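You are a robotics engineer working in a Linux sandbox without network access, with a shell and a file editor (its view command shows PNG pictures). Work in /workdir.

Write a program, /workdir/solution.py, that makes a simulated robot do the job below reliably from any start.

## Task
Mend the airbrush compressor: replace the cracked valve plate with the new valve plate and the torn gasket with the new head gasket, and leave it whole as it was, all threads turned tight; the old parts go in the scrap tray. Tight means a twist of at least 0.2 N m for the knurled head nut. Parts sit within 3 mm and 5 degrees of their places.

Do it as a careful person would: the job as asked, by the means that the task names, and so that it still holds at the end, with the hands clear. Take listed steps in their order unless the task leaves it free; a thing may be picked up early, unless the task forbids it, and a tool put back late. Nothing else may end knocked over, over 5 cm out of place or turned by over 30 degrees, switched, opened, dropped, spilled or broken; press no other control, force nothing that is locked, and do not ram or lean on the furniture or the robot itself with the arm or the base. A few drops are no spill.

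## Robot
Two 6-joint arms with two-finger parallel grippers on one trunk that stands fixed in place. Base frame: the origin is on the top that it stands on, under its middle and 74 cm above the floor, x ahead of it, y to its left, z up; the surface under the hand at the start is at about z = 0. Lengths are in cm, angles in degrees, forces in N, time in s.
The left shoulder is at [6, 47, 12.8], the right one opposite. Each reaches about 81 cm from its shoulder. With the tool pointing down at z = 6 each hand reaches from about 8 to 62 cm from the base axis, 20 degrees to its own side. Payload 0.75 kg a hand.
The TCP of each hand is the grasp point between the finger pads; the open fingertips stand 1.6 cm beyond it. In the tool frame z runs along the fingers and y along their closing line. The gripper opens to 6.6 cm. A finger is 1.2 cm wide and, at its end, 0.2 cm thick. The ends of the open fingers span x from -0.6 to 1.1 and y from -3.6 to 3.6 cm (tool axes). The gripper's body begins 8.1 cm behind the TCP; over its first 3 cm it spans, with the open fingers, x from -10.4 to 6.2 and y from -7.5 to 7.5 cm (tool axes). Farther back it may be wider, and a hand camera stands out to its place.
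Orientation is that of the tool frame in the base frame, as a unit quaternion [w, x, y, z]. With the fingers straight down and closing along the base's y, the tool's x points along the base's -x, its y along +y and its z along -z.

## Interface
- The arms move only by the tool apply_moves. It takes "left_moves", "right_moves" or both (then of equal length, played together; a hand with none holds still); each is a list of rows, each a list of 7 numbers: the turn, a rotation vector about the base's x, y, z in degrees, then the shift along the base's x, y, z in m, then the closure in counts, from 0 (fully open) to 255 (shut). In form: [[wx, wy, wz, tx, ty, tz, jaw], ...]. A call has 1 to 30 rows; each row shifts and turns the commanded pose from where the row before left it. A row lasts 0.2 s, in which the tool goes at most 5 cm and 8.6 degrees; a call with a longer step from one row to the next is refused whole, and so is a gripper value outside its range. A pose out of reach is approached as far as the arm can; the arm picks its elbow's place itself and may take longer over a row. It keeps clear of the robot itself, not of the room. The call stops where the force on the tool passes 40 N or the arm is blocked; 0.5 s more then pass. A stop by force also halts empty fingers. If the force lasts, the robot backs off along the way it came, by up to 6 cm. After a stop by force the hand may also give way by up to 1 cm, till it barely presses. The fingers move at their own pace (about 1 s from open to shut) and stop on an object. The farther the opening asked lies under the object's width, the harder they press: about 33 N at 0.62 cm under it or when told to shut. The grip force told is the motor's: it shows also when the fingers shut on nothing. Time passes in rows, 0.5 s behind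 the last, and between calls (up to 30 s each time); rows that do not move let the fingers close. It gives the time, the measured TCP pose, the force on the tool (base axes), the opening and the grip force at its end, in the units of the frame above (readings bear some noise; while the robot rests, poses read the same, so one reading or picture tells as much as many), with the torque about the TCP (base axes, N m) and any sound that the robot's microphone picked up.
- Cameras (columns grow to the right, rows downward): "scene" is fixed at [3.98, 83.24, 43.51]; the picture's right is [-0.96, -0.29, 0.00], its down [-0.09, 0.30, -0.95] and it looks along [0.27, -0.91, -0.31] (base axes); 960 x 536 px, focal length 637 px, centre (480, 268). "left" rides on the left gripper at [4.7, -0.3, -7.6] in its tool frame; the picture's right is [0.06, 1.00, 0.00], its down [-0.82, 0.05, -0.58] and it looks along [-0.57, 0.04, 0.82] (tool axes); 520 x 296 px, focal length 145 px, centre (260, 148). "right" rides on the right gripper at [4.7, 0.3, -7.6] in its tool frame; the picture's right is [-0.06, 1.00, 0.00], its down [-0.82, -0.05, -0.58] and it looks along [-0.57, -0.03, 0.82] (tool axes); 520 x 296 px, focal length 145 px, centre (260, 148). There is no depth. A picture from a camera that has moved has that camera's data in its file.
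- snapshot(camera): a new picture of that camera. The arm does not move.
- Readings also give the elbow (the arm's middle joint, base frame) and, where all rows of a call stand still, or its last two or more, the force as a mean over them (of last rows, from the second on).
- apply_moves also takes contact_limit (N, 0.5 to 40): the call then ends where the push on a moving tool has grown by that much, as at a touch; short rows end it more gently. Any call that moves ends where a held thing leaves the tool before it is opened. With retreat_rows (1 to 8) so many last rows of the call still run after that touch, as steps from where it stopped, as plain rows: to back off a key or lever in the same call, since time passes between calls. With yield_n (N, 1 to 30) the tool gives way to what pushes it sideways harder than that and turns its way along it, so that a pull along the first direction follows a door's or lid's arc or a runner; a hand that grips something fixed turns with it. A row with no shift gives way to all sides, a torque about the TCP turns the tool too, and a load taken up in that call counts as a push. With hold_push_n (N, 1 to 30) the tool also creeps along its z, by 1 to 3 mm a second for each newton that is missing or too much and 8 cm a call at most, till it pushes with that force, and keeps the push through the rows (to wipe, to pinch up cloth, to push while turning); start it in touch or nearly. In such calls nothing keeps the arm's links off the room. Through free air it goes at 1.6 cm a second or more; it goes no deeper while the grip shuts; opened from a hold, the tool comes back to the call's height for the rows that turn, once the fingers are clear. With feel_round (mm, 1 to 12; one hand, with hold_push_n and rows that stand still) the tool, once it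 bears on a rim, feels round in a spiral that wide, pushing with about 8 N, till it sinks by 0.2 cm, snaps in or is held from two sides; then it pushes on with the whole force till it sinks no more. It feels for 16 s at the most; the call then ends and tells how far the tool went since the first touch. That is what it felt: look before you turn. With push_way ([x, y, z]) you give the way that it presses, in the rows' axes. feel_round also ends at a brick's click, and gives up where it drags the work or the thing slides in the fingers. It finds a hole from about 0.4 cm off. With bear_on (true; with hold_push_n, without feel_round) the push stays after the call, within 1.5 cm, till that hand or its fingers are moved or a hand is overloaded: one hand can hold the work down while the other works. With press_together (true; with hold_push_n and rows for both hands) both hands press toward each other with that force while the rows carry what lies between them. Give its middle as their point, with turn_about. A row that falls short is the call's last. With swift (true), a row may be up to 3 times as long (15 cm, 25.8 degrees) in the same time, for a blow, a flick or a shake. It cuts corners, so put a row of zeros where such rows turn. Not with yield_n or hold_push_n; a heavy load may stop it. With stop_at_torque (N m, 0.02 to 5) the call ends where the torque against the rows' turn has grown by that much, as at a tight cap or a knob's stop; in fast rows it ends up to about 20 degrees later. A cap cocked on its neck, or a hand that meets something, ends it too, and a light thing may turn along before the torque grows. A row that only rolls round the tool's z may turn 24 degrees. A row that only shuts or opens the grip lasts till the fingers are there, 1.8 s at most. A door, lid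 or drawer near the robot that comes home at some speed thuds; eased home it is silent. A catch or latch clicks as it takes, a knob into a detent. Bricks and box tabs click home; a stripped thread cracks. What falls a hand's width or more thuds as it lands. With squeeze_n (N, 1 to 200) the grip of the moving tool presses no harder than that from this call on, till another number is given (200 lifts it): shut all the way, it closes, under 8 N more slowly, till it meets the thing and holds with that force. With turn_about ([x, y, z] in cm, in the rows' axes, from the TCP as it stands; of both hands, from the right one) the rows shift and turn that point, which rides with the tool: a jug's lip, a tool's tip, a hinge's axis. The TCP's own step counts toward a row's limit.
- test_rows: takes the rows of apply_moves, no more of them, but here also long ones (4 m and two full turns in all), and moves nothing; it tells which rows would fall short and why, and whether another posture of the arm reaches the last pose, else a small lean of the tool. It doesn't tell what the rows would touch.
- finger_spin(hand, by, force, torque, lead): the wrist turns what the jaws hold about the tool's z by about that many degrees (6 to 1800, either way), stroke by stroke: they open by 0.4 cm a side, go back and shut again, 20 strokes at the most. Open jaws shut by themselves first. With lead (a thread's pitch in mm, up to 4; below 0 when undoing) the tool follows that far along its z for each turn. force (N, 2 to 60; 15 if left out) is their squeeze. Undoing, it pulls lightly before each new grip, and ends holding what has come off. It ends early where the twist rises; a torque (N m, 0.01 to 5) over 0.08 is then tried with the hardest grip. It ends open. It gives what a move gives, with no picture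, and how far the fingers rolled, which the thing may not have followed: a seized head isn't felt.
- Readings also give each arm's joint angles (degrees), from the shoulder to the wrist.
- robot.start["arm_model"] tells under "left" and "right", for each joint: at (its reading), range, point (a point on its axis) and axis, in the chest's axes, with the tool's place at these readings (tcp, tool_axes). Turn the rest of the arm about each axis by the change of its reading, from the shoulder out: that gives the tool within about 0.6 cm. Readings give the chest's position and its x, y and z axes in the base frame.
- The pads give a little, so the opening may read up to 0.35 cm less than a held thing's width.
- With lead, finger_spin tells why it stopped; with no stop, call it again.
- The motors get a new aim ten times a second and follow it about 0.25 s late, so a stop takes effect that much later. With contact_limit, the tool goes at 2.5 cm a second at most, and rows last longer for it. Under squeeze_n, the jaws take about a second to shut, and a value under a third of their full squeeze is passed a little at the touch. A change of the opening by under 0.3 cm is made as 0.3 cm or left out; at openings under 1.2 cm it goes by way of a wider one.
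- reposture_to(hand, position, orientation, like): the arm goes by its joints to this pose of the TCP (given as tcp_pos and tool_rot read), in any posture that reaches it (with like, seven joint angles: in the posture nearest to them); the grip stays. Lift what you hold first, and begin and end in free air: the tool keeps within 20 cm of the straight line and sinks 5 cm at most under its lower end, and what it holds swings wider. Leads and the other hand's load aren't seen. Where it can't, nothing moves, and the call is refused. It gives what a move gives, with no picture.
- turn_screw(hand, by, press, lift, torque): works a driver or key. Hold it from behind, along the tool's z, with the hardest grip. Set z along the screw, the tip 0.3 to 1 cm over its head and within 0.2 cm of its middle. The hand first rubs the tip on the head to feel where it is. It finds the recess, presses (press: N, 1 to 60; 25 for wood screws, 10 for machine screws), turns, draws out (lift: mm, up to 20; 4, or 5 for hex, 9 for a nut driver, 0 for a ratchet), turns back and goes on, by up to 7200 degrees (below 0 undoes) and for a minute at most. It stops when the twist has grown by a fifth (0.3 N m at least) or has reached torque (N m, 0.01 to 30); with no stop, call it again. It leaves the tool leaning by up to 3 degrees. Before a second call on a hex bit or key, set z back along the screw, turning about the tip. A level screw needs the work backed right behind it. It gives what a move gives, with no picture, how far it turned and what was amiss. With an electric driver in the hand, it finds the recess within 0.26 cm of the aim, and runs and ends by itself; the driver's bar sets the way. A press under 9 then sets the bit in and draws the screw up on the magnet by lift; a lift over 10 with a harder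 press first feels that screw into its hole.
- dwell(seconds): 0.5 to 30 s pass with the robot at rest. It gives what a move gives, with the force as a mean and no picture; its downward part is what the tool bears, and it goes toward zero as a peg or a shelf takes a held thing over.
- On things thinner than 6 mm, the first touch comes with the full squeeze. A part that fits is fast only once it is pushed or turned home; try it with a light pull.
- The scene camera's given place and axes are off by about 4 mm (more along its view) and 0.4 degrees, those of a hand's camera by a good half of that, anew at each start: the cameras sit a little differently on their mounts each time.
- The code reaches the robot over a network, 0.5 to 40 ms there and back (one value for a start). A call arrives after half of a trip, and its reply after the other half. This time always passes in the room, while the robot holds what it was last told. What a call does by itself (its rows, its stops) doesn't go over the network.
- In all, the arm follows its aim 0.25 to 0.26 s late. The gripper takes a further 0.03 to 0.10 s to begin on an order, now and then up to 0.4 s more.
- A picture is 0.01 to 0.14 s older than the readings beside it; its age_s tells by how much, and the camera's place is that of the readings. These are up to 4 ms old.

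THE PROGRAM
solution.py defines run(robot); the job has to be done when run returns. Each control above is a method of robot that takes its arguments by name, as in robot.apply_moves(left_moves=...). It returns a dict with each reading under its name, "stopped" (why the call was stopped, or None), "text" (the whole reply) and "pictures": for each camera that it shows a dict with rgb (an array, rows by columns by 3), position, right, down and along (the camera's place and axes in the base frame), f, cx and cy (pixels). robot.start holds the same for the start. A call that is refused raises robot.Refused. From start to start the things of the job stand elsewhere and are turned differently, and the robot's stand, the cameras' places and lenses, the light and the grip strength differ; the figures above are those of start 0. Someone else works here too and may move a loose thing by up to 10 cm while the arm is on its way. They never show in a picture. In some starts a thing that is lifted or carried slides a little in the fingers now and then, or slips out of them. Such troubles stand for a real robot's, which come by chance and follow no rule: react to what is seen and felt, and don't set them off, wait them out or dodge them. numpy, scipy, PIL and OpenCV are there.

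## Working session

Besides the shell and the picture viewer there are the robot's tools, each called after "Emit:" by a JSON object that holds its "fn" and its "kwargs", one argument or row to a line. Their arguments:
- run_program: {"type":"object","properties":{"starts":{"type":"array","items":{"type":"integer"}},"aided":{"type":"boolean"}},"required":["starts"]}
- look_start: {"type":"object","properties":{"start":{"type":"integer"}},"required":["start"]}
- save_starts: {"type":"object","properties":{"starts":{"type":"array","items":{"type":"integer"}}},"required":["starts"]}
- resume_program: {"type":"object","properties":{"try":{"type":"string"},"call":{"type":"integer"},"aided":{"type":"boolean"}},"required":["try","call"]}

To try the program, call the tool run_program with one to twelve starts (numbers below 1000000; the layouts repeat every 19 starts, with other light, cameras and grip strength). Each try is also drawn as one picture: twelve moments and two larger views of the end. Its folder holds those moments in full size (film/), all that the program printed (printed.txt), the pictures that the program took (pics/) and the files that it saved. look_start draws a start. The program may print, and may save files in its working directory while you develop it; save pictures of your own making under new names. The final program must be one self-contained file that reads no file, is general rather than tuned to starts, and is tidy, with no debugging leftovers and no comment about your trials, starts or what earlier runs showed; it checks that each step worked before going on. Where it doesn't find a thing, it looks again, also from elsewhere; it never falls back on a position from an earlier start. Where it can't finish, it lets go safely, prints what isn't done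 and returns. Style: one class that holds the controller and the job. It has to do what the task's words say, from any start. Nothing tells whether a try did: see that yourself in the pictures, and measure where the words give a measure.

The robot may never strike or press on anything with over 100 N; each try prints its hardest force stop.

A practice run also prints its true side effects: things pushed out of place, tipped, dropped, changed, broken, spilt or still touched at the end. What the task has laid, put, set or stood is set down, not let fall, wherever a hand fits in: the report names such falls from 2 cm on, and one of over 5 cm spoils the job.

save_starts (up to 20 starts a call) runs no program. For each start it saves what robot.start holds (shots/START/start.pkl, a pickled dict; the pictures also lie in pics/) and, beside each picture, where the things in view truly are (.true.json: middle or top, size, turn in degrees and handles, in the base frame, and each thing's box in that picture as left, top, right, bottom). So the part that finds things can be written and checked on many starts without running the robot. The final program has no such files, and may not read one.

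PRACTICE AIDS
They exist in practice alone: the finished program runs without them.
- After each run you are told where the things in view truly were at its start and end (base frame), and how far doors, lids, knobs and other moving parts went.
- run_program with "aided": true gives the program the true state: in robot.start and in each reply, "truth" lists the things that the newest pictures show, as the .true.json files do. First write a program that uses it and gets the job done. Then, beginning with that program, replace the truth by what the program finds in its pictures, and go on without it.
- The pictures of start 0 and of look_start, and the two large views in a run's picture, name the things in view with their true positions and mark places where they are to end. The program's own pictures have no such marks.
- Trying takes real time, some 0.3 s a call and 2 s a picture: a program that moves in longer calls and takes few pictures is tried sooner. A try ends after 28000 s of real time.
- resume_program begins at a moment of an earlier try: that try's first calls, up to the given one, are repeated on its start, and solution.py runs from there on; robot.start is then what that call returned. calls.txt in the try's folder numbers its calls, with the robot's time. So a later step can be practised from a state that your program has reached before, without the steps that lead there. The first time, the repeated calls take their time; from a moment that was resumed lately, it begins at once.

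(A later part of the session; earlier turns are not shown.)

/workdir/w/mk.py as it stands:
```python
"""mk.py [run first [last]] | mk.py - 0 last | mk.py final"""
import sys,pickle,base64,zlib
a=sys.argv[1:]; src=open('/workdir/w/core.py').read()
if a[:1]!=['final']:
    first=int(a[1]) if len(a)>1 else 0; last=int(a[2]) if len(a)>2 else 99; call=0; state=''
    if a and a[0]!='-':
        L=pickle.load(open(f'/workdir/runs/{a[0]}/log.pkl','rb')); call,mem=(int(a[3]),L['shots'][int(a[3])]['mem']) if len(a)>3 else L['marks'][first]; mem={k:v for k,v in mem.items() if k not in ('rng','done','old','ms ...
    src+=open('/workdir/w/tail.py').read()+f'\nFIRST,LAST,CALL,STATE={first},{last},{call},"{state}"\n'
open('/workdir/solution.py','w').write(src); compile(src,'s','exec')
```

```bash
cd /workdir/w; cut -c1-190 ../runs/027_start41/trace.txt | head -60
```

```text
  travel 754 left [26.68  4.02 26.    0.    0.    0.  ] miss [ 0.14 -0.18 -0.76] [ 0.65  0.54 -0.36]
  travel 756 left [ 26.68   4.02  26.     0.     0.   120.  ] miss [ 0.1  -0.27 -0.87] [-0.11  0.27 -0.31]
  travel 759 left [  26.68    4.02   26.      0.      0.   -120.  ] miss [ 0.07 -0.24 -0.72] [ 0.48 -0.5   0.58]
  travel 761 left [34.84  6.01 14.    0.    0.    0.  ] miss [-0.57 -0.14 11.89] [-1.1  -0.52 -0.78]
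  travel 763 left [34.84  6.01 14.    0.    0.   70.  ] miss [-0.44 -0.49 11.07] [-1.2  -0.27 -0.75]
  travel 765 left [ 34.84   6.01  14.     0.     0.   -70.  ] miss [-0.38 -0.12 11.86] [-0.95 -0.88  0.06]
  identify 766 cylinder head True 0.84 guess [35.99  4.38  0.  ] table tilt 4 axis 136 ERR [-0.16  0.18  0.01] true [36.1, 3.8, 1.1] yaw -70.0 tilt 0
STEP 11 fit the cylinder head call 766 time 939.4
 route cylinder head fit NONE
  travel 767 left [36.47  4.1   6.71 -4.4  19.51 -0.55] miss [-0.3  -0.57  0.44] [-0.44 -0.07 -0.13]
  lower 776 calls 9 until -1.50 got 0.27 miss [0.01 0.04] [-0.63  0.15  0.1 ] F [-0.9, 0.8, 2.9]
  lift 783 calls 6 True [-0.11 -0.11  2.99] F [-8.2, 9.1, -2.0]
>> Once more: the cylinder head had to be drawn into the open.
  travel 784 left [33.52  7.47 26.    0.    0.    0.  ] miss [ 0.09 -0.28 -0.75] [ 0.23  0.71 -0.28]
  travel 786 left [ 33.52   7.47  26.     0.     0.   120.  ] miss [ 0.06 -0.18 -0.82] [-0.22  0.2  -0.2 ]
  travel 789 left [  33.52    7.47   26.      0.      0.   -120.  ] miss [-0.   -0.06 -0.47] [ 0.55 -0.07  0.76]
  travel 791 left [38.06  5.81 14.    0.    0.    0.  ] miss [-0.55 -0.25  8.74] [-1.72 -1.09 -1.03]
  travel 793 left [38.06  5.81 14.    0.    0.   70.  ] miss [-0.4  -0.42  8.04] [-1.67 -0.8  -1.07]
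  travel 795 left [ 38.06   5.81  14.     0.     0.   -70.  ] miss [-0.21 -0.26  7.9 ] [-0.84 -0.99  0.15]
  identify 796 cylinder head True 0.82 guess [39.29  4.23  0.  ] astray tilt 4 axis 142 ERR [-0.22  0.23 -0.05] true [39.5, 4.0, 1.1] yaw -72.0 tilt 0
STEP 11 fit the cylinder head call 796 time 989.4
 route cylinder head fit right park lean 24 to [  7.5 -26.5   0. ] -26 tip 0 cpu 0.3
  travel 797 left [30.   44.18 28.    0.    0.    0.  ] miss [-0.07 -0.46 -0.38] [-0.31  0.22 -0.81]
  travel 799 right [40.18  1.45  7.88 20.17  4.73 54.55] miss [ 0.38 -0.1   1.04] [ 0.58 -0.82 -0.35]
  sight 800 cylinder head astray True 0.62 4 chg [ 0.01 -0.12  0.09 -1.03  2.78 -0.54] ERR [-0.3   0.14  0.04] true [39.5, 4.0, 1.1] yaw -72.0 tilt 0
  lower 807 calls 7 until 3.10 got 3.07 miss [ 0. -0.] [0.08 0.03 0.06] F [-0.1, 1.1, 2.4]
  sight 808 cylinder head astray True 0.63 4 chg [-0.06 -0.03 -0.02 -1.    0.39  0.09] ERR [-0.33  0.2   0.03] true [39.5, 4.0, 1.1] yaw -72.0 tilt 0
  lower 814 calls 6 until -0.40 got -0.48 miss [-0.13 -0.1 ] [-0.49  0.39  0.17] F [-6.8, -8.3, 1.2]
  shut 815 cylinder head 5.18 33.0
  lift 819 calls 4 True [-0.    0.03  1.43] F [-3.2, -3.7, -3.8]
  sight 820 cylinder head right True 0.64 7 chg [-2.6   0.02  0.06 -0.1  -0.22 -0.37] ERR [-1.15  2.66  0.06] true [39.4, 4.0, 2.5] yaw -71.0 tilt 1
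  travel 821 right [ 12.61 -28.99   5.14  10.43  21.36  84.36] miss [ 0.19 -0.01  0.19] [ 0.11 -0.81  0.31]
  sight 822 cylinder head right True 0.7 4 chg [ 2.51 -0.01 -0.08  0.27 -0.07 -0.12] ERR [-0.16 -0.24 -0.03] true [10.1, -27.4, 4.7] yaw -26.0 tilt 1
  lower 831 calls 9 until -1.00 got 0.03 miss [-0.02  0.02] [-0.01  0.02 -0.12] F [3.5, -0.3, 6.9]
  lift 838 calls 6 True [-0.01  0.02  3.9 ] F [-1.1, -0.5, -3.7]
  sight 839 cylinder head table True 0.62 4 chg [ 0.03 -0.01 -0.11 -0.41  0.22 -0.07] ERR [-0.09 -0.3  -0.08] true [7.6, -26.2, 1.1] yaw -27.0 tilt 0
  search 839 cylinder head False 0.63 6  
 route cylinder head fit right fit lean 12 to [27.47  2.47 13.1 ] -77 tip 0 cpu 0.0
  travel 840 right [  7.72 -26.59   7.69   5.07  11.13  68.42] miss [ 0.   -0.31 -0.22] [-0.29  0.39 -0.26]
  sight 841 cylinder head table True 0.71 1 chg [-0.04  0.11 -0.09  0.39 -1.18  0.04] ERR [-0.1  -0.17 -0.17] true [7.6, -26.2, 1.1] yaw -27.0 tilt 0
  lower 847 calls 6 until 3.10 got 3.03 miss [-0.07 -0.06] [-0.07 -0.17  0.59] F [-1.0, -0.7, 2.3]
  sight 848 cylinder head table True 0.77 4 chg [ 0.16 -0.03  0.17 -0.3   1.33  0.1 ] ERR [ 0.04 -0.27  0.  ] true [7.6, -26.2, 1.1] yaw -27.0 tilt 0
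  lower 855 calls 7 until -0.00 got -0.07 miss [0.02 0.01] [ 0.25 -0.13  0.28] F [-0.8, 1.2, 3.0]
  shut 856 cylinder head 5.14 33.4
  lift 859 calls 3 True [-0.12 -0.05  1.44] F [0.9, -0.3, -6.1]
  sight 860 cylinder head right True 0.61 7 chg [-0.05 -0.06  0.05  0.02  0.34 -0.14] ERR [-0.05 -0.28 -0.01] true [7.5, -26.3, 2.6] yaw -27.0 tilt 1
  travel 861 right [27.59  2.2  22.94 11.33  2.6  36.54] miss [-0.38 -0.16  0.29] [-0.35 -0.02  0.69]
  sight 862 cylinder head right True 0.72 7 chg [ 0.09  0.03  0.03 -0.12 -0.24 -0.08] ERR [-0.17  0.03  0.12] true [27.3, 2.2, 22.2] yaw -77.0 tilt 1
  sight 862 compressor  True 0.73 1 chg [ 0.06 -0.01  0.    0.    0.    0.  ] off [-0.23 -0.13  0.72]
  lower 865 calls 3 until 6.90 got 6.68 miss [0.14 0.14] [-0.71  0.32 -0.16] F [4.5, 8.5, 2.7]
  sight 866 cylinder head right True 0.7 1 chg [-0.03  0.01  0.01 -0.01 -0.02  0.03] ERR [-0.12 -0.03  0.19] true [27.9, 2.4, 20.7] yaw -78.0 tilt 1
  sight 866 compressor  True 0.7 1 chg [0.   0.01 0.   0.   0.   0.01] off [-0.23 -0.12  0.72]
  lower 867 calls 1 until 6.35 got 5.80 miss [0.03 0.09] [-1.39  0.65 -0.03] F [6.4, 14.0, 3.1]
  sight 868 cylinder head right True 0.7 7 chg [ 0.02  0.   -0.01 -0.11  0.03 -0.06] ERR [-0.13 -0.05  0.09] true [27.8, 2.3, 19.9] yaw -78.0 tilt 2
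  sight 868 compressor  True 0.74 1 chg [-0.    0.01  0.    0.    0.    0.  ] off [-0.24 -0.11  0.73]
  settle 869 calls 1 [0.04 0.08] [0.02 0.03] dz 0.03
  lower 873 calls 4 until 5.20 got 5.22 miss [ 0.04 -0.04] [-0.17 -0.    0.15] F [5.7, 13.7, 2.0]
  sight 874 cylinder head right True 0.68 7 chg [-0.02 -0.02  0.01  0.01 -0.03  0.02] ERR [-0.14 -0.02  0.12] true [27.8, 2.2, 19.3] yaw -77.0 tilt 0
  lower 889 calls 15 until -1.00 got 0.11 miss [-0.16 -0.09] [ 0.81 -0.24  0.27] F [-1.6, -0.2, -9.0]
  lift 894 calls 4 True [ 0.2  -0.01  3.63] F [-5.2, -9.9, -3.7]
```

```bash
cd /workdir/w; python3 mk.py 025_start45 9 10 723
```

```text
resume 025_start45 call 723
```

Emit:
{"fn": "resume_program", "kwargs": {
  "try": "025_start45",
  "call": 723,
  "aided": true
}}

```text
start 45: the program ran to its end; ended at 1572 s after 448 calls; force stops 0; side effects: none; picture: runs/028_start45/film.png
truly, at the start (base frame, cm): airbrush compressor middle [29.6, 7.9, 9.5], turned -133.0 degrees; valve plate middle [27.8, 36.3, 2.0], turned -91.0 degrees; head gasket middle [37.4, 36.2, 1.9], turned -91.0 degrees; cylinder head middle [30.7, 6.9, 14.2], turned -133.0 degrees; head cover middle [30.7, 6.9, 15.9], turned -133.0 degrees; spacer sleeve middle [32.8, 9.2, 16.9], turned -133.0 degrees; spacer sleeve middle [28.6, 4.6, 16.9], turned -133.0 degrees; knurled head nut middle [32.8, 9.2, 18.1], turned -133.0 degrees; knurled head nut middle [28.6, 4.6, 18.1], turned -133.0 degrees; cracked valve plate middle [30.7, 6.9, 12.2], turned -133.0 degrees; torn gasket middle [30.7, 6.9, 12.8], turned -133.0 degrees; scrap tray inside top [31.4, -17.5, 0.4], turned -85.0 degrees; polishing cloth middle [33.8, -42.4, 1.7], its own corners [[34.6, -43.3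, 0.1], [39.1, -33.9, 0.1], [36.4, -35.2, 3.4], [26.4, -55.6, 0.1]], 26% lying open; spares board middle [32.6, 36.3, 0.8], turned -91.0 degrees; folded t-shirt middle [14.1, -70.3, 3.1], turned -89.0 degrees; compressor leaflet middle [60.9, 11.1, 13.3], turned -89.0 degrees
truly, at the end (base frame, cm): airbrush compressor middle [29.6, 7.9, 9.5], turned -133.0 degrees; valve plate middle [13.9, -15.9, 0.4], turned 120.0 degrees; head gasket middle [37.4, 36.2, 1.9], turned -91.0 degrees; cylinder head middle [8.1, 12.8, 1.1], turned -133.0 degrees; head cover middle [11.2, 24.9, 0.6], turned -133.0 degrees; spacer sleeve middle [27.7, 23.1, 0.6], turned -120.0 degrees; spacer sleeve middle [19.1, 27.6, 0.6], turned -155.0 degrees; knurled head nut middle [23.0, 17.2, 0.7], turned 68.0 degrees; knurled head nut middle [15.6, 17.2, 0.7], turned 153.0 degrees; cracked valve plate middle [34.2, -17.4, 0.8], turned -85.0 degrees; torn gasket middle [27.6, -17.9, 0.7], turned -85.0 degrees; scrap tray inside top [30.9, -17.6, 0.4], turned -85.0 degrees; polishing cloth middle [33.8, -42.4, 1.7], its own corners [[34.6, -43.3, 0.1], [39.1, -33.9, 0.1], [36.4, -35.2, 3.4], [26.4, -55.6, 0.1]], 26% lying open; spares board middle [32.6, 36.3, 0.8], turned -91.0 degrees; scrap tray middle [30.9, -17.6, 1.3], turned -85.0 degrees; folded t-shirt middle [14.1, -70.3, 3.1], turned -89.0 degrees
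Once more: the valve plate has been left to topple.
Once more: the valve plate has been left to topple.
Once more: the valve plate has been left to topple.
Once more: the valve plate has been left to topple.
Once more: the valve plate has been left to topple.
Once more: the valve plate has been left to topple.
Once more: the valve plate has been left to topple.
Once more: something is in the way of the valve plate.
Once more: the right arm did not arrive (out of reach).
Once more: the right arm did not arrive (out of reach).
Not done: fit the valve plate.
Once more: the valve plate has been left to topple.
Once more: the right arm did not arrive (out of reach).
Once more: the right arm did not arrive (out of reach).
Once more: the right arm did not arrive (out of reach).
Once more: the right arm did not arrive (out of reach).
Once more: the right arm did not arrive (out of reach).
Once more: the right arm did not arrive (out of reach).
END 1171 1572.1 last step 9
```

```bash
cd /workdir/w; grep -v -E "travel|compressor" ../runs/028_start45/trace.txt | cut -c1-190 | head -70; python3 mk.py 025_start42 16 17 1669
```

```text
  identify 736 valve plate True 0.58 guess [19.8  19.89  0.  ] astray tilt 163 axis -64 ERR [-0.58 -0.12  0.22] true [20.8, 19.7, 1.1] yaw -155.0 tilt 163
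STEP 9 fit the valve plate call 736 time 982.0
 route valve plate fit left park lean 176 to [ 12.  -10.    0.8] -140 tip 180 cpu 0.2
  sight 738 valve plate astray True 0.82 1 chg [ 0.11  0.08  0.17  0.34  0.64 -0.18] ERR [-0.69 -0.15  0.03] true [20.8, 19.7, 1.1] yaw -155.0 tilt 163
  lower 743 calls 5 until 1.70 got 1.76 miss [-0.02 -0.05] [ 0.03 -0.36 -0.09] F [-0.5, -0.5, 3.4]
  sight 744 valve plate astray True 0.79 1 chg [ 0.08 -0.01 -0.02 -0.01  0.08 -0.  ] ERR [-0.76 -0.19  0.05] true [20.8, 19.7, 1.1] yaw -155.0 tilt 163
  lower 749 calls 5 until -0.40 got 0.27 miss [-0.16 -0.03] [-0.05 -0.45  0.07] F [-1.8, 0.4, 6.6]
  shut 750 valve plate 4.91 32.9
  lift 753 calls 3 True [0.01 0.14 1.29] F [1.0, 1.1, -5.8]
  sight 754 valve plate left True 0.78 1 chg [-0.06 -0.01 -0.04 -0.18  0.03 -0.12] ERR [-0.73 -0.17  0.07] true [20.8, 19.9, 2.4] yaw -155.0 tilt 164
  sight 756 valve plate left True 0.76 1 chg [ 0.02  0.01  0.05 -0.23 -0.34  0.15] ERR [-0.62 -0.24 -0.01] true [13.0, -10.1, 4.5] yaw -141.0 tilt 179
  lower 766 calls 10 until -1.00 got 0.07 miss [-0.04 -0.03] [ 0.04 -0.14 -0.21] F [-0.3, -3.8, 4.0]
  lift 771 calls 4 True [0.05 0.02 2.03] F [-1.0, 5.3, -2.5]
>> Once more: the valve plate has been left to topple.
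  identify 786 valve plate True 0.58 guess [ 12.29 -10.12   0.  ] astray tilt 173 axis -44 
STEP 9 fit the valve plate call 786 time 1051.6
 route valve plate fit right park lean 160 to [ 13.5 -16.    0.8] -80 tip 180 cpu 0.1
  sight 788 valve plate astray True 0.73 1 chg [-0.39 -0.05  0.32 -2.31  1.21  0.13] 
  lower 794 calls 6 until 1.70 got 1.72 miss [-0.02 -0.07] [-0.32 -0.12 -0.38] F [-0.4, 0.1, 1.2]
  sight 795 valve plate astray True 0.75 1 chg [-0.17  0.02 -0.01 -1.98  1.14 -0.05] 
  lower 800 calls 5 until -0.40 got 0.32 miss [-0.08  0.01] [-0.11 -0.18  0.3 ] F [-0.5, -1.0, 6.8]
  shut 801 valve plate 4.91 32.7
  lift 805 calls 4 True [ 0.02 -0.06  1.52] F [0.4, 0.4, -5.8]
  sight 806 valve plate right True 0.74 1 chg [-0.01 -0.04 -0.08 -0.97 -0.74  0.24] ERR [-0.01  0.1  -0.04] true [12.7, -9.9, 1.9] yaw -141.0 tilt 179
  sight 808 valve plate right True 0.64 7 chg [ 0.02 -0.03 -0.   -1.72  0.26 -0.01] ERR [-0.38  0.26 -0.13] true [13.8, -16.2, 4.3] yaw -80.0 tilt 178
  lower 817 calls 9 until -1.00 got -0.09 miss [-0.05 -0.02] [ 0.17  0.07 -0.11] F [1.6, -0.3, 6.5]
  settle 819 calls 1 [0.22 0.03] [0.1  0.02] dz -0.00
  lift 823 calls 4 True [-0.01 -0.05  2.  ] F [-0.7, -1.7, -4.7]
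>> Once more: the valve plate has been left to topple.
  identify 836 valve plate True 0.59 guess [ 13.22 -16.38   0.  ] astray tilt 177 axis -87 ERR [-0.44 -0.19  0.14] true [13.8, -16.3, 0.4] yaw -81.0 tilt 180
STEP 9 fit the valve plate call 836 time 1119.0
 route valve plate fit right park lean 180 to [ 13.5 -16.    0.8] -20 tip 180 cpu 0.1
  sight 838 valve plate astray True 0.83 1 chg [-0.12 -0.16  0.15  0.18 -1.98  0.13] ERR [-0.31 -0.04 -0.01] true [13.8, -16.3, 0.4] yaw -81.0 tilt 180
  lower 845 calls 7 until 1.70 got 1.65 miss [-0.   -0.02] [-0.42 -0.07  0.1 ] F [-1.2, 1.1, 2.8]
  sight 846 valve plate astray True 0.87 1 chg [-0.   -0.01  0.01  0.34 -0.93 -0.01] ERR [-0.29 -0.03 -0.02] true [13.8, -16.3, 0.4] yaw -81.0 tilt 180
  lower 853 calls 7 until -0.40 got 0.01 miss [ 0.02 -0.03] [-0.34  0.1   0.07] F [1.3, 1.5, 2.5]
  shut 854 valve plate 4.91 32.9
  lift 857 calls 3 True [-0.02 -0.07  1.35] F [-1.1, 0.0, -4.7]
  sight 858 valve plate right True 0.87 1 chg [-0.05 -0.05 -0.02  0.13 -0.36  0.25] ERR [-0.36 -0.01  0.04] true [13.6, -16.4, 1.7] yaw -81.0 tilt 179
  sight 860 valve plate right True 0.84 1 chg [ 0.09  0.    0.04 -0.23 -0.85 -0.09] ERR [-0.33 -0.05 -0.11] true [14.0, -15.8, 4.4] yaw -21.0 tilt 179
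  lower 869 calls 9 until -1.00 got -0.01 miss [-0.04 -0.02] [0.21 0.11 0.14] F [-0.1, 1.6, 2.8]
  lift 875 calls 5 True [0.11 0.18 2.74] F [0.2, 1.7, -3.8]
>> Once more: the valve plate has been left to topple.
  identify 888 valve plate True 0.58 guess [ 13.11 -16.21   0.  ] astray tilt 173 axis -115 ERR [-0.49 -0.15 -0.03] true [13.8, -16.0, 0.4] yaw -20.0 tilt 180
STEP 9 fit the valve plate call 888 time 1189.6
 route valve plate fit right park lean 180 to [ 13.5 -16.    0.8] 40 tip 180 cpu 0.1
  sight 890 valve plate astray True 0.79 1 chg [ 0.06 -0.14  0.14  0.89 -0.68  0.01] ERR [-0.4  -0.05 -0.19] true [13.8, -16.0, 0.4] yaw -20.0 tilt 180
  lower 897 calls 7 until 1.70 got 1.64 miss [-0.03 -0.02] [-0.08 -0.36  0.03] F [-0.2, 0.5, 3.0]
  sight 898 valve plate astray True 0.82 1 chg [-0.03  0.01 -0.12  2.95 -0.34  0.18] ERR [-0.41 -0.02 -0.07] true [13.8, -16.0, 0.4] yaw -20.0 tilt 180
  lower 903 calls 5 until -0.40 got 0.26 miss [-0.18 -0.06] [-0.21  0.64  0.24] F [-2.7, -0.4, 2.0]
  shut 904 valve plate 4.94 32.7
  lift 907 calls 3 True [-0.   -0.05  1.36] F [-1.2, 0.8, -4.5]
  sight 908 valve plate right True 0.83 1 chg [ 0.08 -0.03 -0.01  1.57  0.41  0.36] ERR [-0.41 -0.07 -0.1 ] true [13.8, -16.2, 1.8] yaw -21.0 tilt 178
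  sight 910 valve plate right True 0.78 1 chg [-0.04  0.08 -0.03  1.02  1.11 -0.01] ERR [-0.39 -0.13 -0.09] true [14.1, -15.8, 4.3] yaw 40.0 tilt 177
  lower 920 calls 10 until -1.00 got -0.01 miss [-0.02  0.01] [ 0.33 -0.22 -0.02] F [-0.3, -0.9, 8.2]
  lift 926 calls 5 True [ 0.03 -0.03  2.44] F [-0.6, -0.3, -3.4]
>> Once more: the valve plate has been left to topple.
  identify 940 valve plate True 0.60 guess [ 13.41 -15.94   0.  ] astray tilt 178 axis -31 ERR [-0.53 -0.22  0.12] true [13.9, -15.9, 0.4] yaw 40.0 tilt 180
STEP 9 fit the valve plate call 940 time 1263.2
 route valve plate fit right park lean 176 to [ 13.5 -16.    0.8] 100 tip 180 cpu 0.1
  sight 942 valve plate astray True 0.78 1 chg [ 0.15  0.03  0.1   0.38 -0.37 -0.03] ERR [-0.4  -0.14  0.02] true [13.9, -15.9, 0.4] yaw 40.0 tilt 180
  lower 948 calls 6 until 1.70 got 1.75 miss [0.01 0.08] [ 0.06 -0.04  0.2 ] F [-0.8, 1.2, 2.8]
  sight 949 valve plate astray True 0.84 1 chg [ 0.07 -0.03  0.02  0.72 -0.19  0.01] ERR [-0.37 -0.07 -0.  ] true [13.9, -15.9, 0.4] yaw 40.0 tilt 180
  lower 956 calls 7 until -0.40 got 0.02 miss [-0.01 -0.04] [ 0.07 -0.14  0.12] F [-1.1, -0.5, 3.2]
  shut 957 valve plate 4.91 32.4
  lift 961 calls 4 True [-0.01  0.06  1.89] F [0.3, -0.6, -5.2]
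  sight 962 valve plate right True 0.83 1 chg [ 0.1   0.06  0.03  0.18 -0.13  0.04] ERR [-0.24 -0.03 -0.05] true [13.9, -15.9, 2.3] yaw 39.0 tilt 180
  sight 964 valve plate right True 0.76 1 chg [-0.01  0.02  0.01  0.19  0.12  0.05] ERR [-0.39  0.01 -0.02] true [13.8, -15.9, 4.2] yaw 100.0 tilt 179
  lower 974 calls 10 until -1.00 got -0.07 miss [0.04 0.06] [ 0.23  0.07 -0.23] F [1.5, 1.3, 9.2]
  lift 980 calls 5 True [0.05 0.01 2.39] F [0.3, -1.7, -4.0]
resume 025_start42 call 1669
```

Emit:
{"fn": "resume_program", "kwargs": {
  "try": "025_start42",
  "call": 1669,
  "aided": true
}}

```text
start 42: the program ran to its end; ended at 2945 s after 859 calls; force stops 0; side effects: none; picture: runs/029_start42/film.png
truly, at the start (base frame, cm): airbrush compressor middle [37.6, -6.1, 9.5], turned -96.0 degrees; valve plate middle [28.2, 21.4, 2.0], turned -103.0 degrees; head gasket middle [37.5, 19.3, 1.9], turned -103.0 degrees; cylinder head middle [39.1, -6.3, 14.2], turned -96.0 degrees; head cover middle [39.1, -6.3, 15.9], turned -96.0 degrees; spacer sleeve middle [39.4, -3.2, 16.9], turned -96.0 degrees; spacer sleeve middle [38.7, -9.4, 16.9], turned -96.0 degrees; knurled head nut middle [39.4, -3.2, 18.1], turned -96.0 degrees; knurled head nut middle [38.7, -9.4, 18.1], turned -96.0 degrees; cracked valve plate middle [39.1, -6.3, 12.2], turned -96.0 degrees; torn gasket middle [39.1, -6.3, 12.8], turned -96.0 degrees; scrap tray inside top [29.7, -32.2, 0.4], turned -94.0 degrees; scrap tray middle [29.7, -32.2, 1.3], turned -94.0 degrees; spares board middle [32.9, 20.4, 0.8], turned -103.0 degrees
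truly, at the end (base frame, cm): airbrush compressor middle [37.4, -6.1, 9.5], turned -96.0 degrees; valve plate middle [38.8, -6.3, 12.2], turned -96.0 degrees; head gasket middle [38.8, -6.3, 12.8], turned -96.0 degrees; cylinder head middle [38.8, -6.3, 14.2], turned -96.0 degrees; head cover middle [39.0, -6.3, 15.9], turned -96.0 degrees; spacer sleeve middle [39.3, -3.2, 16.9], turned -104.0 degrees; spacer sleeve middle [38.6, -9.3, 16.9], turned -62.0 degrees; knurled head nut middle [39.3, -3.1, 18.1], turned 82.0 degrees; knurled head nut middle [38.6, -9.3, 18.1], turned 169.0 degrees; cracked valve plate middle [32.6, -32.4, 0.8], turned -94.0 degrees; torn gasket middle [26.1, -31.9, 0.7], turned -94.0 degrees; scrap tray inside top [29.2, -32.1, 0.4], turned -94.0 degrees; polishing cloth middle [33.8, -57.4, 1.7], its own corners [[34.7, -58.3, 0.1], [39.2, -48.8, 0.1], [36.4, -50.2, 3.4], [26.4, -70.6, 0.1]], 26% lying open; scrap tray middle [29.2, -32.1, 1.3], turned -94.0 degrees; spares board middle [32.6, 20.6, 0.8], turned -102.0 degrees
Once more: the second nut does not get tight this way up.
Once more: the second nut has been left to topple.
Once more: the second nut has been left to topple.
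END 2528 2945.2 last step 16
```

```bash
cd /workdir/w; grep -v -E "travel|compressor|settle|lift|shut" ../runs/029_start42/trace.txt | cut -c1-170 | head -90
```

```text
  identify 1682 second nut True 0.62 guess [ 22.78 -15.36   0.  ] table tilt 0 axis 0 ERR [-0.38  0.08 -0.05] true [23.1, -15.5, 0.7] yaw -142.0 tilt 180
STEP 16 screw the second nut tight call 1682 time 2040.7
 route second nut fit right fit lean 0 to [38.26 -9.13 18.1 ] 50 tip 0 cpu 0.0
  sight 1685 second nut table True 0.71 1 chg [-0.13 -0.06  0.   -0.    0.01  0.  ] ERR [-0.28  0.18 -0.05] true [23.1, -15.5, 0.7] yaw -142.0 tilt 180
  lower 1692 calls 7 until 2.20 got 2.11 miss [-0.    0.05] [ 0.28 -0.38 -0.17] F [0.5, 1.0, 1.7]
  sight 1693 second nut table True 0.77 1 chg [-0.02 -0.02  0.02  0.    0.01 -0.  ] ERR [-0.27  0.21 -0.03] true [23.1, -15.5, 0.7] yaw -142.0 tilt 180
  lower 1698 calls 5 until -0.00 got -0.08 miss [-0.16 -0.05] [-0.03  0.02  0.03] F [-0.8, -1.9, 1.9]
  sight 1704 second nut right True 0.65 7 chg [ 0.16  0.03  0.   -0.    0.    0.  ] ERR [-0.36  0.18 -0.03] true [23.2, -15.3, 2.8] yaw -136.0 tilt 180
  sight 1706 second nut right True 0.64 7 chg [-0.06 -0.06  0.    0.   -0.01 -0.  ] ERR [-0.35  0.29 -0.02] true [38.3, -9.6, 21.8] yaw 72.0 tilt 179
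  lower 1710 calls 4 until 1.90 got 1.76 miss [0.13 0.06] [-0.08 -0.1  -0.49] F [4.4, 4.5, 3.1]
  sight 1711 second nut right True 0.62 7 chg [ 0.02 -0.    0.    0.   -0.01 -0.  ] ERR [-0.01  0.04  0.02] true [38.7, -9.3, 20.5] yaw 71.0 tilt 179
  lower 1712 calls 1 until 1.35 got 1.31 miss [0.05 0.12] [-0.33  0.08 -0.32] F [6.4, 7.7, 3.0]
  sight 1713 second nut right True 0.56 7 chg [-0.05 -0.01  0.    0.   -0.01  0.  ] ERR [-0.13  0.02 -0.04] true [38.7, -9.3, 20.1] yaw 71.0 tilt 180
  lower 1721 calls 6 until 0.20 got 0.04 miss [ 0.03 -0.01] [-0.58  0.3  -0.  ] F [8.4, 12.0, 2.9]
  lower 1731 calls 10 until -1.00 got -0.63 miss [-0.02 -0.  ] [ 0.4  -0.51 -0.01] F [-2.2, -1.4, -6.9]
  lower 1744 calls 3 until 1.90 got 1.81 miss [ 0.01 -0.01] [-0.41  0.48  0.12] F [8.4, 10.3, 3.5]
  lower 1754 calls 9 until 0.00 got -0.35 miss [-0.01  0.01] [ 0.11 -0.4   0.13] F [7.1, 8.3, 2.4]
  stroke 1773 at [38.33 -9.24 19.62] friction 0.08 wound 315 0.08/4.00 0.08/4.00 0.05/4.00 0.05/4.00 0.07/4.00 0.03/2.54 0.08/2.54 0.09/2.54 0.08/2.52 0.08/2.52 0.07/2.52
  stroke 1784 at [38.29 -9.02 19.44] friction 0.08 wound 630 0.06/2.44 0.08/2.43 0.06/2.43 0.03/2.43 0.06/2.43 0.05/2.41 0.06/2.41
  stroke 1795 at [38.18 -8.9  19.18] friction 0.08 wound 945 0.09/2.39 0.05/2.38 0.06/2.38 0.06/2.37 0.07/2.37 0.10/2.37 0.06/2.37
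  stroke 1807 at [38.14 -9.17 19.13] friction 0.08 wound 1260 0.07/2.37 0.05/2.37 0.06/2.37 0.09/2.37 0.08/2.37 0.08/2.37 0.08/2.37
  stroke 1818 at [38.26 -9.07 18.78] friction 0.08 wound 1575 0.04/2.37 0.08/2.37 0.07/2.37 0.07/2.37 0.08/2.37 0.05/2.37 0.03/2.37
  stroke 1837 at [38.11 -9.07 18.72] friction 0.08 wound 1890 0.03/2.37 0.07/2.37 0.11/2.37 0.08/2.37 0.06/2.37 0.05/2.37 0.09/2.31 0.10/2.31 0.05/2.31 0.08/2.31 0.05/2.3
  stroke 1893 at [38.09 -9.04 19.04] friction 0.08 wound 2205 0.04/2.31 0.06/2.31 0.08/2.31 0.09/2.31 0.08/2.31 0.08/2.31 0.10/2.31 0.10/2.31 0.10/2.31 0.09/2.31 0.06/2.3
  stroke 1949 at [38.23 -8.95 18.84] friction 0.08 wound 2520 0.08/2.31 0.07/2.31 0.05/2.31 0.07/2.31 0.05/2.31 0.06/2.31 0.08/2.31 0.04/2.31 0.04/2.31 0.06/2.31 0.07/2.3
  stroke 2005 at [38.15 -8.98 18.86] friction 0.08 wound 2835 0.06/2.33 0.07/2.33 0.08/2.33 0.07/2.33 0.05/2.33 0.08/2.33 0.08/2.33 0.06/2.33 0.06/2.33 0.06/2.33 0.07/2.3
  stroke 2061 at [38.18 -8.92 18.81] friction 0.08 wound 3150 0.10/2.33 0.07/2.33 0.06/2.33 0.06/2.33 0.08/2.33 0.08/2.33 0.04/2.33 0.07/2.33 0.06/2.33 0.05/2.33 0.08/2.3
  stroke 2118 at [38.18 -8.96 18.98] friction 0.08 wound 3465 0.08/2.33 0.06/2.33 0.07/2.33 0.07/2.33 0.10/2.33 0.05/2.33 0.05/2.33 0.08/2.33 0.07/2.33 0.07/2.33 0.08/2.3
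 route second nut park right park lean 8 to [ 22.5 -16.    0. ] 2 tip 0 cpu 0.0
  lower 2123 calls 3 until 2.20 got 2.19 miss [ 0.04 -0.02] [-0.02  0.08  0.14] F [4.3, 6.6, 1.4]
  lower 2130 calls 6 until -0.00 got -0.19 miss [-0.06 -0.04] [-0.01  0.13 -0.15] F [7.0, 8.3, 2.7]
  sight 2136 second nut right True 0.67 7 chg [ 0.   -0.02  0.    0.   -0.   -0.  ] ERR [-0.16  0.05 -0.06] true [38.7, -9.5, 21.6] yaw -135.0 tilt 179
  sight 2138 second nut right True 0.79 1 chg [ 0.03 -0.06  0.   -0.   -0.01 -0.  ] ERR [-0.13  0.04  0.01] true [23.1, -15.9, 4.5] yaw 177.0 tilt 179
  lower 2147 calls 9 until -1.00 got -0.00 miss [-0.05 -0.04] [ 0.16 -0.36  0.03] F [-0.3, -0.2, 6.6]
  sight 2155 second nut table True 0.77 1 chg [-0.04 -0.02  0.02  0.    0.   -0.  ] ERR [-0.16  0.03 -0.03] true [22.8, -16.1, 0.7] yaw 177.0 tilt 180
>> Once more: the second nut does not get tight this way up.
STEP 16 screw the second nut tight call 2155 time 2509.5
 route second nut fit right park lean 134 to [ 24.07 -17.45   1.27] -161 tip 102 cpu 0.0
  sight 2157 second nut astray True 0.83 1 chg [ 0.01 -0.08 -0.05 -0.01  0.   -0.  ] ERR [-0.15  0.11  0.02] true [22.8, -16.1, 0.7] yaw 177.0 tilt 180
  lower 2163 calls 6 until 2.20 got 2.11 miss [-0.01 -0.02] [ 0.26 -0.11  0.1 ] F [0.0, 0.4, 2.6]
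  sight 2164 second nut astray True 0.8 1 chg [-0.07 -0.01 -0.01 -0.   -0.01 -0.  ] ERR [-0.23  0.11  0.03] true [22.8, -16.1, 0.7] yaw 177.0 tilt 180
  lower 2171 calls 7 until -0.40 got 0.09 miss [-0.04 -0.04] [ 0.01 -0.39  0.1 ] F [-1.3, -2.2, 5.8]
  sight 2176 second nut right True 0.48 7 chg [ 0.    0.06  0.   -0.01 -0.01 -0.  ] ERR [-0.18  0.05  0.11] true [22.8, -16.2, 1.9] yaw 176.0 tilt 179
  sight 2179 second nut right True 0.5 7 chg [-0.02 -0.05  0.    0.01 -0.01 -0.  ] ERR [-0.18  0.12  0.12] true [25.1, -17.2, 5.0] yaw -9.0 tilt 102
  lower 2187 calls 8 until -1.00 got 0.33 miss [-0.04  0.03] [ 0.33 -0.35  0.42] F [0.7, 2.8, 0.4]
>> Once more: the second nut has been left to topple.
  identify 2207 second nut True 0.53 guess [ 24.74 -17.81   0.  ] astray tilt 90 axis 13 ERR [-0.15  0.03  0.1 ] true [25.0, -17.8, 1.2] yaw -72.0 tilt 90
STEP 16 screw the second nut tight call 2207 time 2581.1
 route second nut fit right park lean 90 to [ 23.09 -15.86   1.1 ] 31 tip 58 cpu 0.0
  sight 2209 second nut astray True 0.58 4 chg [ 0.01 -0.06 -0.04 -4.56 -0.02  0.  ] ERR [-0.19  0.01  0.09] true [25.0, -17.8, 1.2] yaw -72.0 tilt 90
  lower 2214 calls 5 until 2.20 got 2.24 miss [ 0.05 -0.03] [ 0.29  0.09 -0.17] F [1.4, -0.7, 2.8]
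  sight 2215 second nut astray True 0.67 4 chg [ 0.06  0.03  0.03 -2.26 -0.03  0.  ] ERR [-0.17  0.07  0.03] true [25.0, -17.8, 1.2] yaw -72.0 tilt 90
  lower 2223 calls 8 until -0.40 got -0.42 miss [ 0.04 -0.02] [-0.06  0.06  0.21] F [-1.0, -0.6, 1.8]
  sight 2229 second nut right True 0.54 7 chg [ 0.01 -0.02  0.    0.01 -0.01 -0.  ] ERR [-0.17  0.03  0.02] true [25.0, -17.8, 3.0] yaw -71.0 tilt 90
  sight 2231 second nut right True 0.57 7 chg [-0.08 -0.04  0.    0.01 -0.01 -0.  ] ERR [-0.14 -0.02  0.08] true [24.1, -15.5, 5.3] yaw -112.0 tilt 58
  lower 2241 calls 10 until -1.00 got -0.03 miss [0.02 0.03] [-0.13 -0.21  0.24] F [1.2, -2.4, 2.3]
>> Once more: the second nut has been left to topple.
  identify 2260 second nut True 0.54 guess [ 23.07 -16.12   0.  ] table tilt 0 axis 0 ERR [-0.11 -0.1  -0.05] true [23.3, -16.0, 0.7] yaw -128.0 tilt 0
STEP 16 screw the second nut tight call 2260 time 2649.8
 route second nut fit right fit lean 4 to [38.24 -9.13 18.1 ] 50 tip 0 cpu 0.0
  sight 2263 second nut table True 0.58 4 chg [ 0.04 -0.11  0.01  0.01  0.01  0.  ] ERR [-0.09  0.02 -0.04] true [23.3, -16.0, 0.7] yaw -128.0 tilt 0
  search 2263 second nut False 0.62 6  
  lower 2271 calls 8 until 2.20 got 2.05 miss [-0.03 -0.01] [ 0.27 -0.12 -0.13] F [-0.2, 0.6, 2.9]
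  sight 2272 second nut table True 0.71 4 chg [ 0.02  0.01  0.05 -0.    0.01 -0.  ] ERR [-0.11  0.03  0.01] true [23.3, -16.0, 0.7] yaw -128.0 tilt 0
  lower 2277 calls 5 until -0.00 got -0.07 miss [-0.01  0.01] [ 0.24 -0.24 -0.25] F [1.5, 0.6, 2.9]
  sight 2283 second nut right True 0.59 7 chg [-0.01  0.04  0.   -0.    0.01 -0.  ] ERR [-0.09  0.01  0.1 ] true [23.2, -16.1, 2.3] yaw -129.0 tilt 0
  sight 2285 second nut right True 0.71 1 chg [-0.02 -0.11 -0.    0.    0.    0.  ] ERR [-0.12  0.    0.02] true [38.6, -9.4, 21.8] yaw 130.0 tilt 1
  lower 2287 calls 2 until 1.90 got 1.61 miss [0.07 0.2 ] [-0.6   0.37  0.37] F [9.0, 10.0, 3.9]
  sight 2288 second nut right True 0.6 7 chg [-0.01 -0.01 -0.    0.    0.01  0.  ] ERR [-0.09 -0.06  0.06] true [38.7, -9.1, 20.3] yaw 130.0 tilt 1
  lower 2289 calls 1 until 1.35 got 1.35 miss [0. 0.] [-0.39  0.37 -0.24] F [10.4, 11.8, 3.7]
  sight 2290 second nut right True 0.62 7 chg [ 0.05  0.01 -0.    0.    0.   -0.  ] ERR [-0.13  0.    0.  ] true [38.7, -9.3, 20.1] yaw 130.0 tilt 1
  lower 2299 calls 8 until 0.20 got 0.24 miss [ 0.   -0.02] [-0.28  0.42 -0.24] F [8.6, 10.6, 2.8]
  lower 2305 calls 6 until -1.00 got 0.05 miss [-0.1  -0.07] [ 0.02  0.05 -0.24] F [-6.7, -7.1, -6.1]
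  lower 2319 calls 5 until 1.90 got 1.89 miss [ 0.04 -0.01] [-0.42  0.3   0.31] F [8.5, 11.0, 3.2]
  lower 2325 calls 5 until 0.00 got 0.02 miss [-0.02  0.01] [-0.01 -0.03 -0.28] F [8.2, 8.7, 3.2]
  stroke 2343 at [38.06 -9.22 19.36] friction 0.08 wound 315 0.07/4.06 0.06/4.06 0.07/4.06 0.04/4.06 0.05/4.06 0.07/2.51 0.11/2.51 0.07/2.50 0.06/2.37 0.04/2.37 0.05/2.37
  stroke 2355 at [38.13 -8.96 19.59] friction 0.08 wound 630 0.08/2.37 0.09/2.37 0.09/2.37 0.14/2.37 0.10/2.37 0.08/2.37 0.05/2.37
  stroke 2367 at [38.17 -8.96 18.96] friction 0.08 wound 945 0.10/2.37 0.13/2.37 0.08/2.37 0.08/2.37 0.11/2.37 0.13/2.37 0.12/2.37
  stroke 2378 at [38.07 -9.06 19.18] friction 0.08 wound 1260 0.10/2.37 0.12/2.37 0.09/2.37 0.13/2.37 0.10/2.37 0.09/2.37 0.07/2.37
  stroke 2391 at [38.18 -8.92 18.9 ] friction 0.08 wound 1575 0.08/2.37 0.09/2.37 0.09/2.37 0.09/2.37 0.12/2.37 0.12/2.37 0.09/2.37
  stroke 2410 at [38.09 -9.08 19.09] friction 0.08 wound 1890 0.07/2.37 0.11/2.37 0.09/2.37 0.09/2.37 0.09/2.37 0.05/2.37 0.07/2.31 0.10/2.31 0.10/2.31 0.10/2.31 0.07/2.3
  stroke 2466 at [38.21 -8.97 18.7 ] friction 0.08 wound 2205 0.10/2.31 0.12/2.31 0.10/2.31 0.11/2.31 0.08/2.31 0.10/2.31 0.11/2.31 0.06/2.31 0.08/2.31 0.11/2.31 0.13/2.3
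  stroke 2521 at [38.12 -8.99 18.66] friction 0.08 wound 2484 0.10/2.31 0.08/2.31 0.08/2.31 0.08/2.31 0.06/2.31 0.07/2.31 0.07/2.31 0.11/2.31 0.09/2.31 0.12/2.31 0.12/2.3
>> Done: screw the second nut tight.
END 2528 2945.2 [  0.95  -0.44  -0.07  -1.83   1.06  -0.35   0.09  -0.06  -0.08   0.11   0.1    0.06   0.36  -0.12   0.2    0.26   0.07  -2.79   0.09   0.27  -0.2    0.13
```

```bash
cd /workdir/w; grep -v -E "compressor" ../runs/028_start45/trace.txt | cut -c1-200 | sed -n '/call 1046/,$p' | head -5;  grep -n -E "route|identify" ../runs/028_start45/trace.txt | cut -c1-150 | tail -12; grep -v compressor ../runs/028_start45/trace.txt | tail -52 | head -34| cut -c1-200
```

```text
97:  identify 940 valve plate True 0.60 guess [ 13.41 -15.94   0.  ] astray tilt 178 axis -31 ERR [-0.53 -0.22  0.12] true [13.9, -15.9, 0.4] yaw 40.0
99: route valve plate fit right park lean 176 to [ 13.5 -16.    0.8] 100 tip 180 cpu 0.1
119:  identify 993 valve plate True 0.59 guess [ 13.46 -16.27   0.  ] astray tilt 177 axis -91 ERR [-0.53 -0.21  0.15] true [13.9, -16.0, 0.4] yaw 100
121: route valve plate fit right park lean 180 to [ 13.5 -16.    0.8] 160 tip 180 cpu 0.1
141:  identify 1047 valve plate True 0.58 guess [ 13.13 -16.08   0.  ] astray tilt 178 axis -166 
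143: route valve plate fit right park lean 180 to [ 13.5 -16.    0.8] -139 tip 180 cpu 0.1
164:  identify 1104 valve plate True 0.59 guess [ 13.44 -15.92   0.  ] astray tilt 173 axis -57 ERR [-0.51 -0.27  0.26] true [13.9, -15.9, 0.4] yaw -1
166: route valve plate fit right park lean 134 to [ 11.08 -18.08   4.23] -139 tip 74 cpu 0.0
179: route valve plate park right park lean 137 to [ 15.7  -18.58   4.28] -50 tip 77 cpu 0.0
182: route valve plate park right park lean 137 to [ 13.38 -20.89   4.28] -92 tip 77 cpu 0.0
186: route valve plate park right park lean 137 to [ 15.21 -18.93   4.28] -60 tip 77 cpu 0.0
210:  identify 1169 valve plate True 0.86 guess [ 13.37 -16.26   0.  ] table tilt 1 axis 88 ERR [-0.48 -0.22  0.01] true [13.9, -15.9, 0.4] yaw 120.0 
  travel 1101 right [ 15.39 -17.83  14.     0.     0.    70.  ] miss [-0.   -0.01 11.78] [-0.04 -0.02 -0.43]
  travel 1103 right [ 15.39 -17.83  14.     0.     0.   -70.  ] miss [-0.01 -0.01 11.75] [-0.01 -0.06  0.57]
  identify 1104 valve plate True 0.59 guess [ 13.44 -15.92   0.  ] astray tilt 173 axis -57 ERR [-0.51 -0.27  0.26] true [13.9, -15.9, 0.4] yaw -140.0 tilt 180
STEP 9 fit the valve plate call 1104 time 1481.7
 route valve plate fit right park lean 134 to [ 11.08 -18.08   4.23] -139 tip 74 cpu 0.0
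  travel 1105 right [ 10.07 -18.84   6.31  25.2  -37.88 -38.06] miss [0.01 0.19 0.29] [ 0.42  0.34 -0.42]
  sight 1106 valve plate astray True 0.57 4 chg [ 1.22  0.1   0.39  3.67 -1.24  0.9 ] ERR [ 0.49  0.42 -0.14] true [13.9, -15.9, 0.4] yaw -140.0 tilt 180
  lower 1113 calls 7 until 1.70 got 1.71 miss [-0.   -0.02] [ 0.02 -0.04 -0.42] F [0.3, 1.1, 3.4]
  sight 1114 valve plate astray True 0.6 4 chg [ 0.06 -0.11 -0.25  1.57 -0.93  1.26] ERR [0.45 0.56 0.1 ] true [13.9, -15.9, 0.4] yaw -140.0 tilt 180
  lower 1122 calls 8 until -0.40 got 0.02 miss [ 0.06 -0.04] [ 0.33 -0.73 -0.11] F [1.2, 2.9, 0.8]
  shut 1123 valve plate 4.97 33.0
  lift 1126 calls 3 True [ 0.02 -0.1   1.38] F [-0.5, -1.4, -6.0]
  sight 1127 valve plate right True 0.62 7 chg [0.78 0.09 0.07 1.01 0.89 0.63] ERR [ 1.17  0.9  -0.05] true [13.8, -15.9, 1.7] yaw -141.0 tilt 179
  travel 1128 right [ 12.82 -16.53  12.45 -39.47  45.53 -35.45] miss [-0.09  0.08  0.94] [ 1.12 -0.92  0.33]
  sight 1129 valve plate right True 0.42 7 chg [-1.61 -0.09 -0.06  0.34  2.51  0.21] ERR [-0.43  0.    0.04] true [11.5, -17.8, 10.2] yaw 37.0 tilt 78
  lower 1130 calls 1 until -1.00 got 6.06 miss [0.12 0.39] [ 2.62 -2.98 -0.  ] F [-0.5, -0.8, 9.9]
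>> Once more: something is in the way of the valve plate.
 route valve plate park right park lean 137 to [ 15.7  -18.58   4.28] -50 tip 77 cpu 0.0
REPLY 1131 None ['right hand out of reach, approached as far as the arm can: row 4 (row 4: joint 5 at its end (1 is at the shoulder); short by 1.2 cm and 0.0 degrees)']
>> Once more: the right arm did not arrive (out of reach).
 route valve plate park right park lean 137 to [ 13.38 -20.89   4.28] -92 tip 77 cpu 0.0
REPLY 1132 None ['right hand out of reach, approached as far as the arm can: row 8 (row 8: joint 5 at its end (1 is at the shoulder); short by 0.5 cm and 5.0 degrees)']
>> Once more: the right arm did not arrive (out of reach).
>> Not done: fit the valve plate.
 route valve plate park right park lean 137 to [ 15.21 -18.93   4.28] -60 tip 77 cpu 0.0
  travel 1133 right [ 14.34 -17.33  10.98 -51.61 -30.6   47.73] miss [ 0.04 -0.02  0.77] [0.78 0.33 0.15]
  sight 1134 valve plate right True 0.48 7 chg [-0.04  0.06  0.05  0.41  0.1  -0.86] ERR [-0.39 -0.05  0.05] true [15.9, -19.2, 8.6] yaw 118.0 tilt 78
  lower 1145 calls 11 until -1.00 got 0.05 miss [ 0.01 -0.02] [-0.04 -0.09  0.19] F [-1.4, 2.2, 2.4]
  lift 1150 calls 4 True [-0.11  0.    2.04] F [0.8, 0.2, -3.9]
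>> Once more: the valve plate has been left to topple.
REPLY 1151 None ['right hand out of reach, approached as far as the arm can: row 7 (row 7: joint 5 at its end (1 is at the shoulder); short by 0.7 cm and 0.0 degrees)']
>> Once more: the right arm did not arrive (out of reach).
REPLY 1152 None ['right hand out of reach, approached as far as the arm can: row 1 (row 1: joint 5 at its end (1 is at the shoulder); short by 1.1 cm and 0.0 degrees)']
>> Once more: the right arm did not arrive (out of reach).
```

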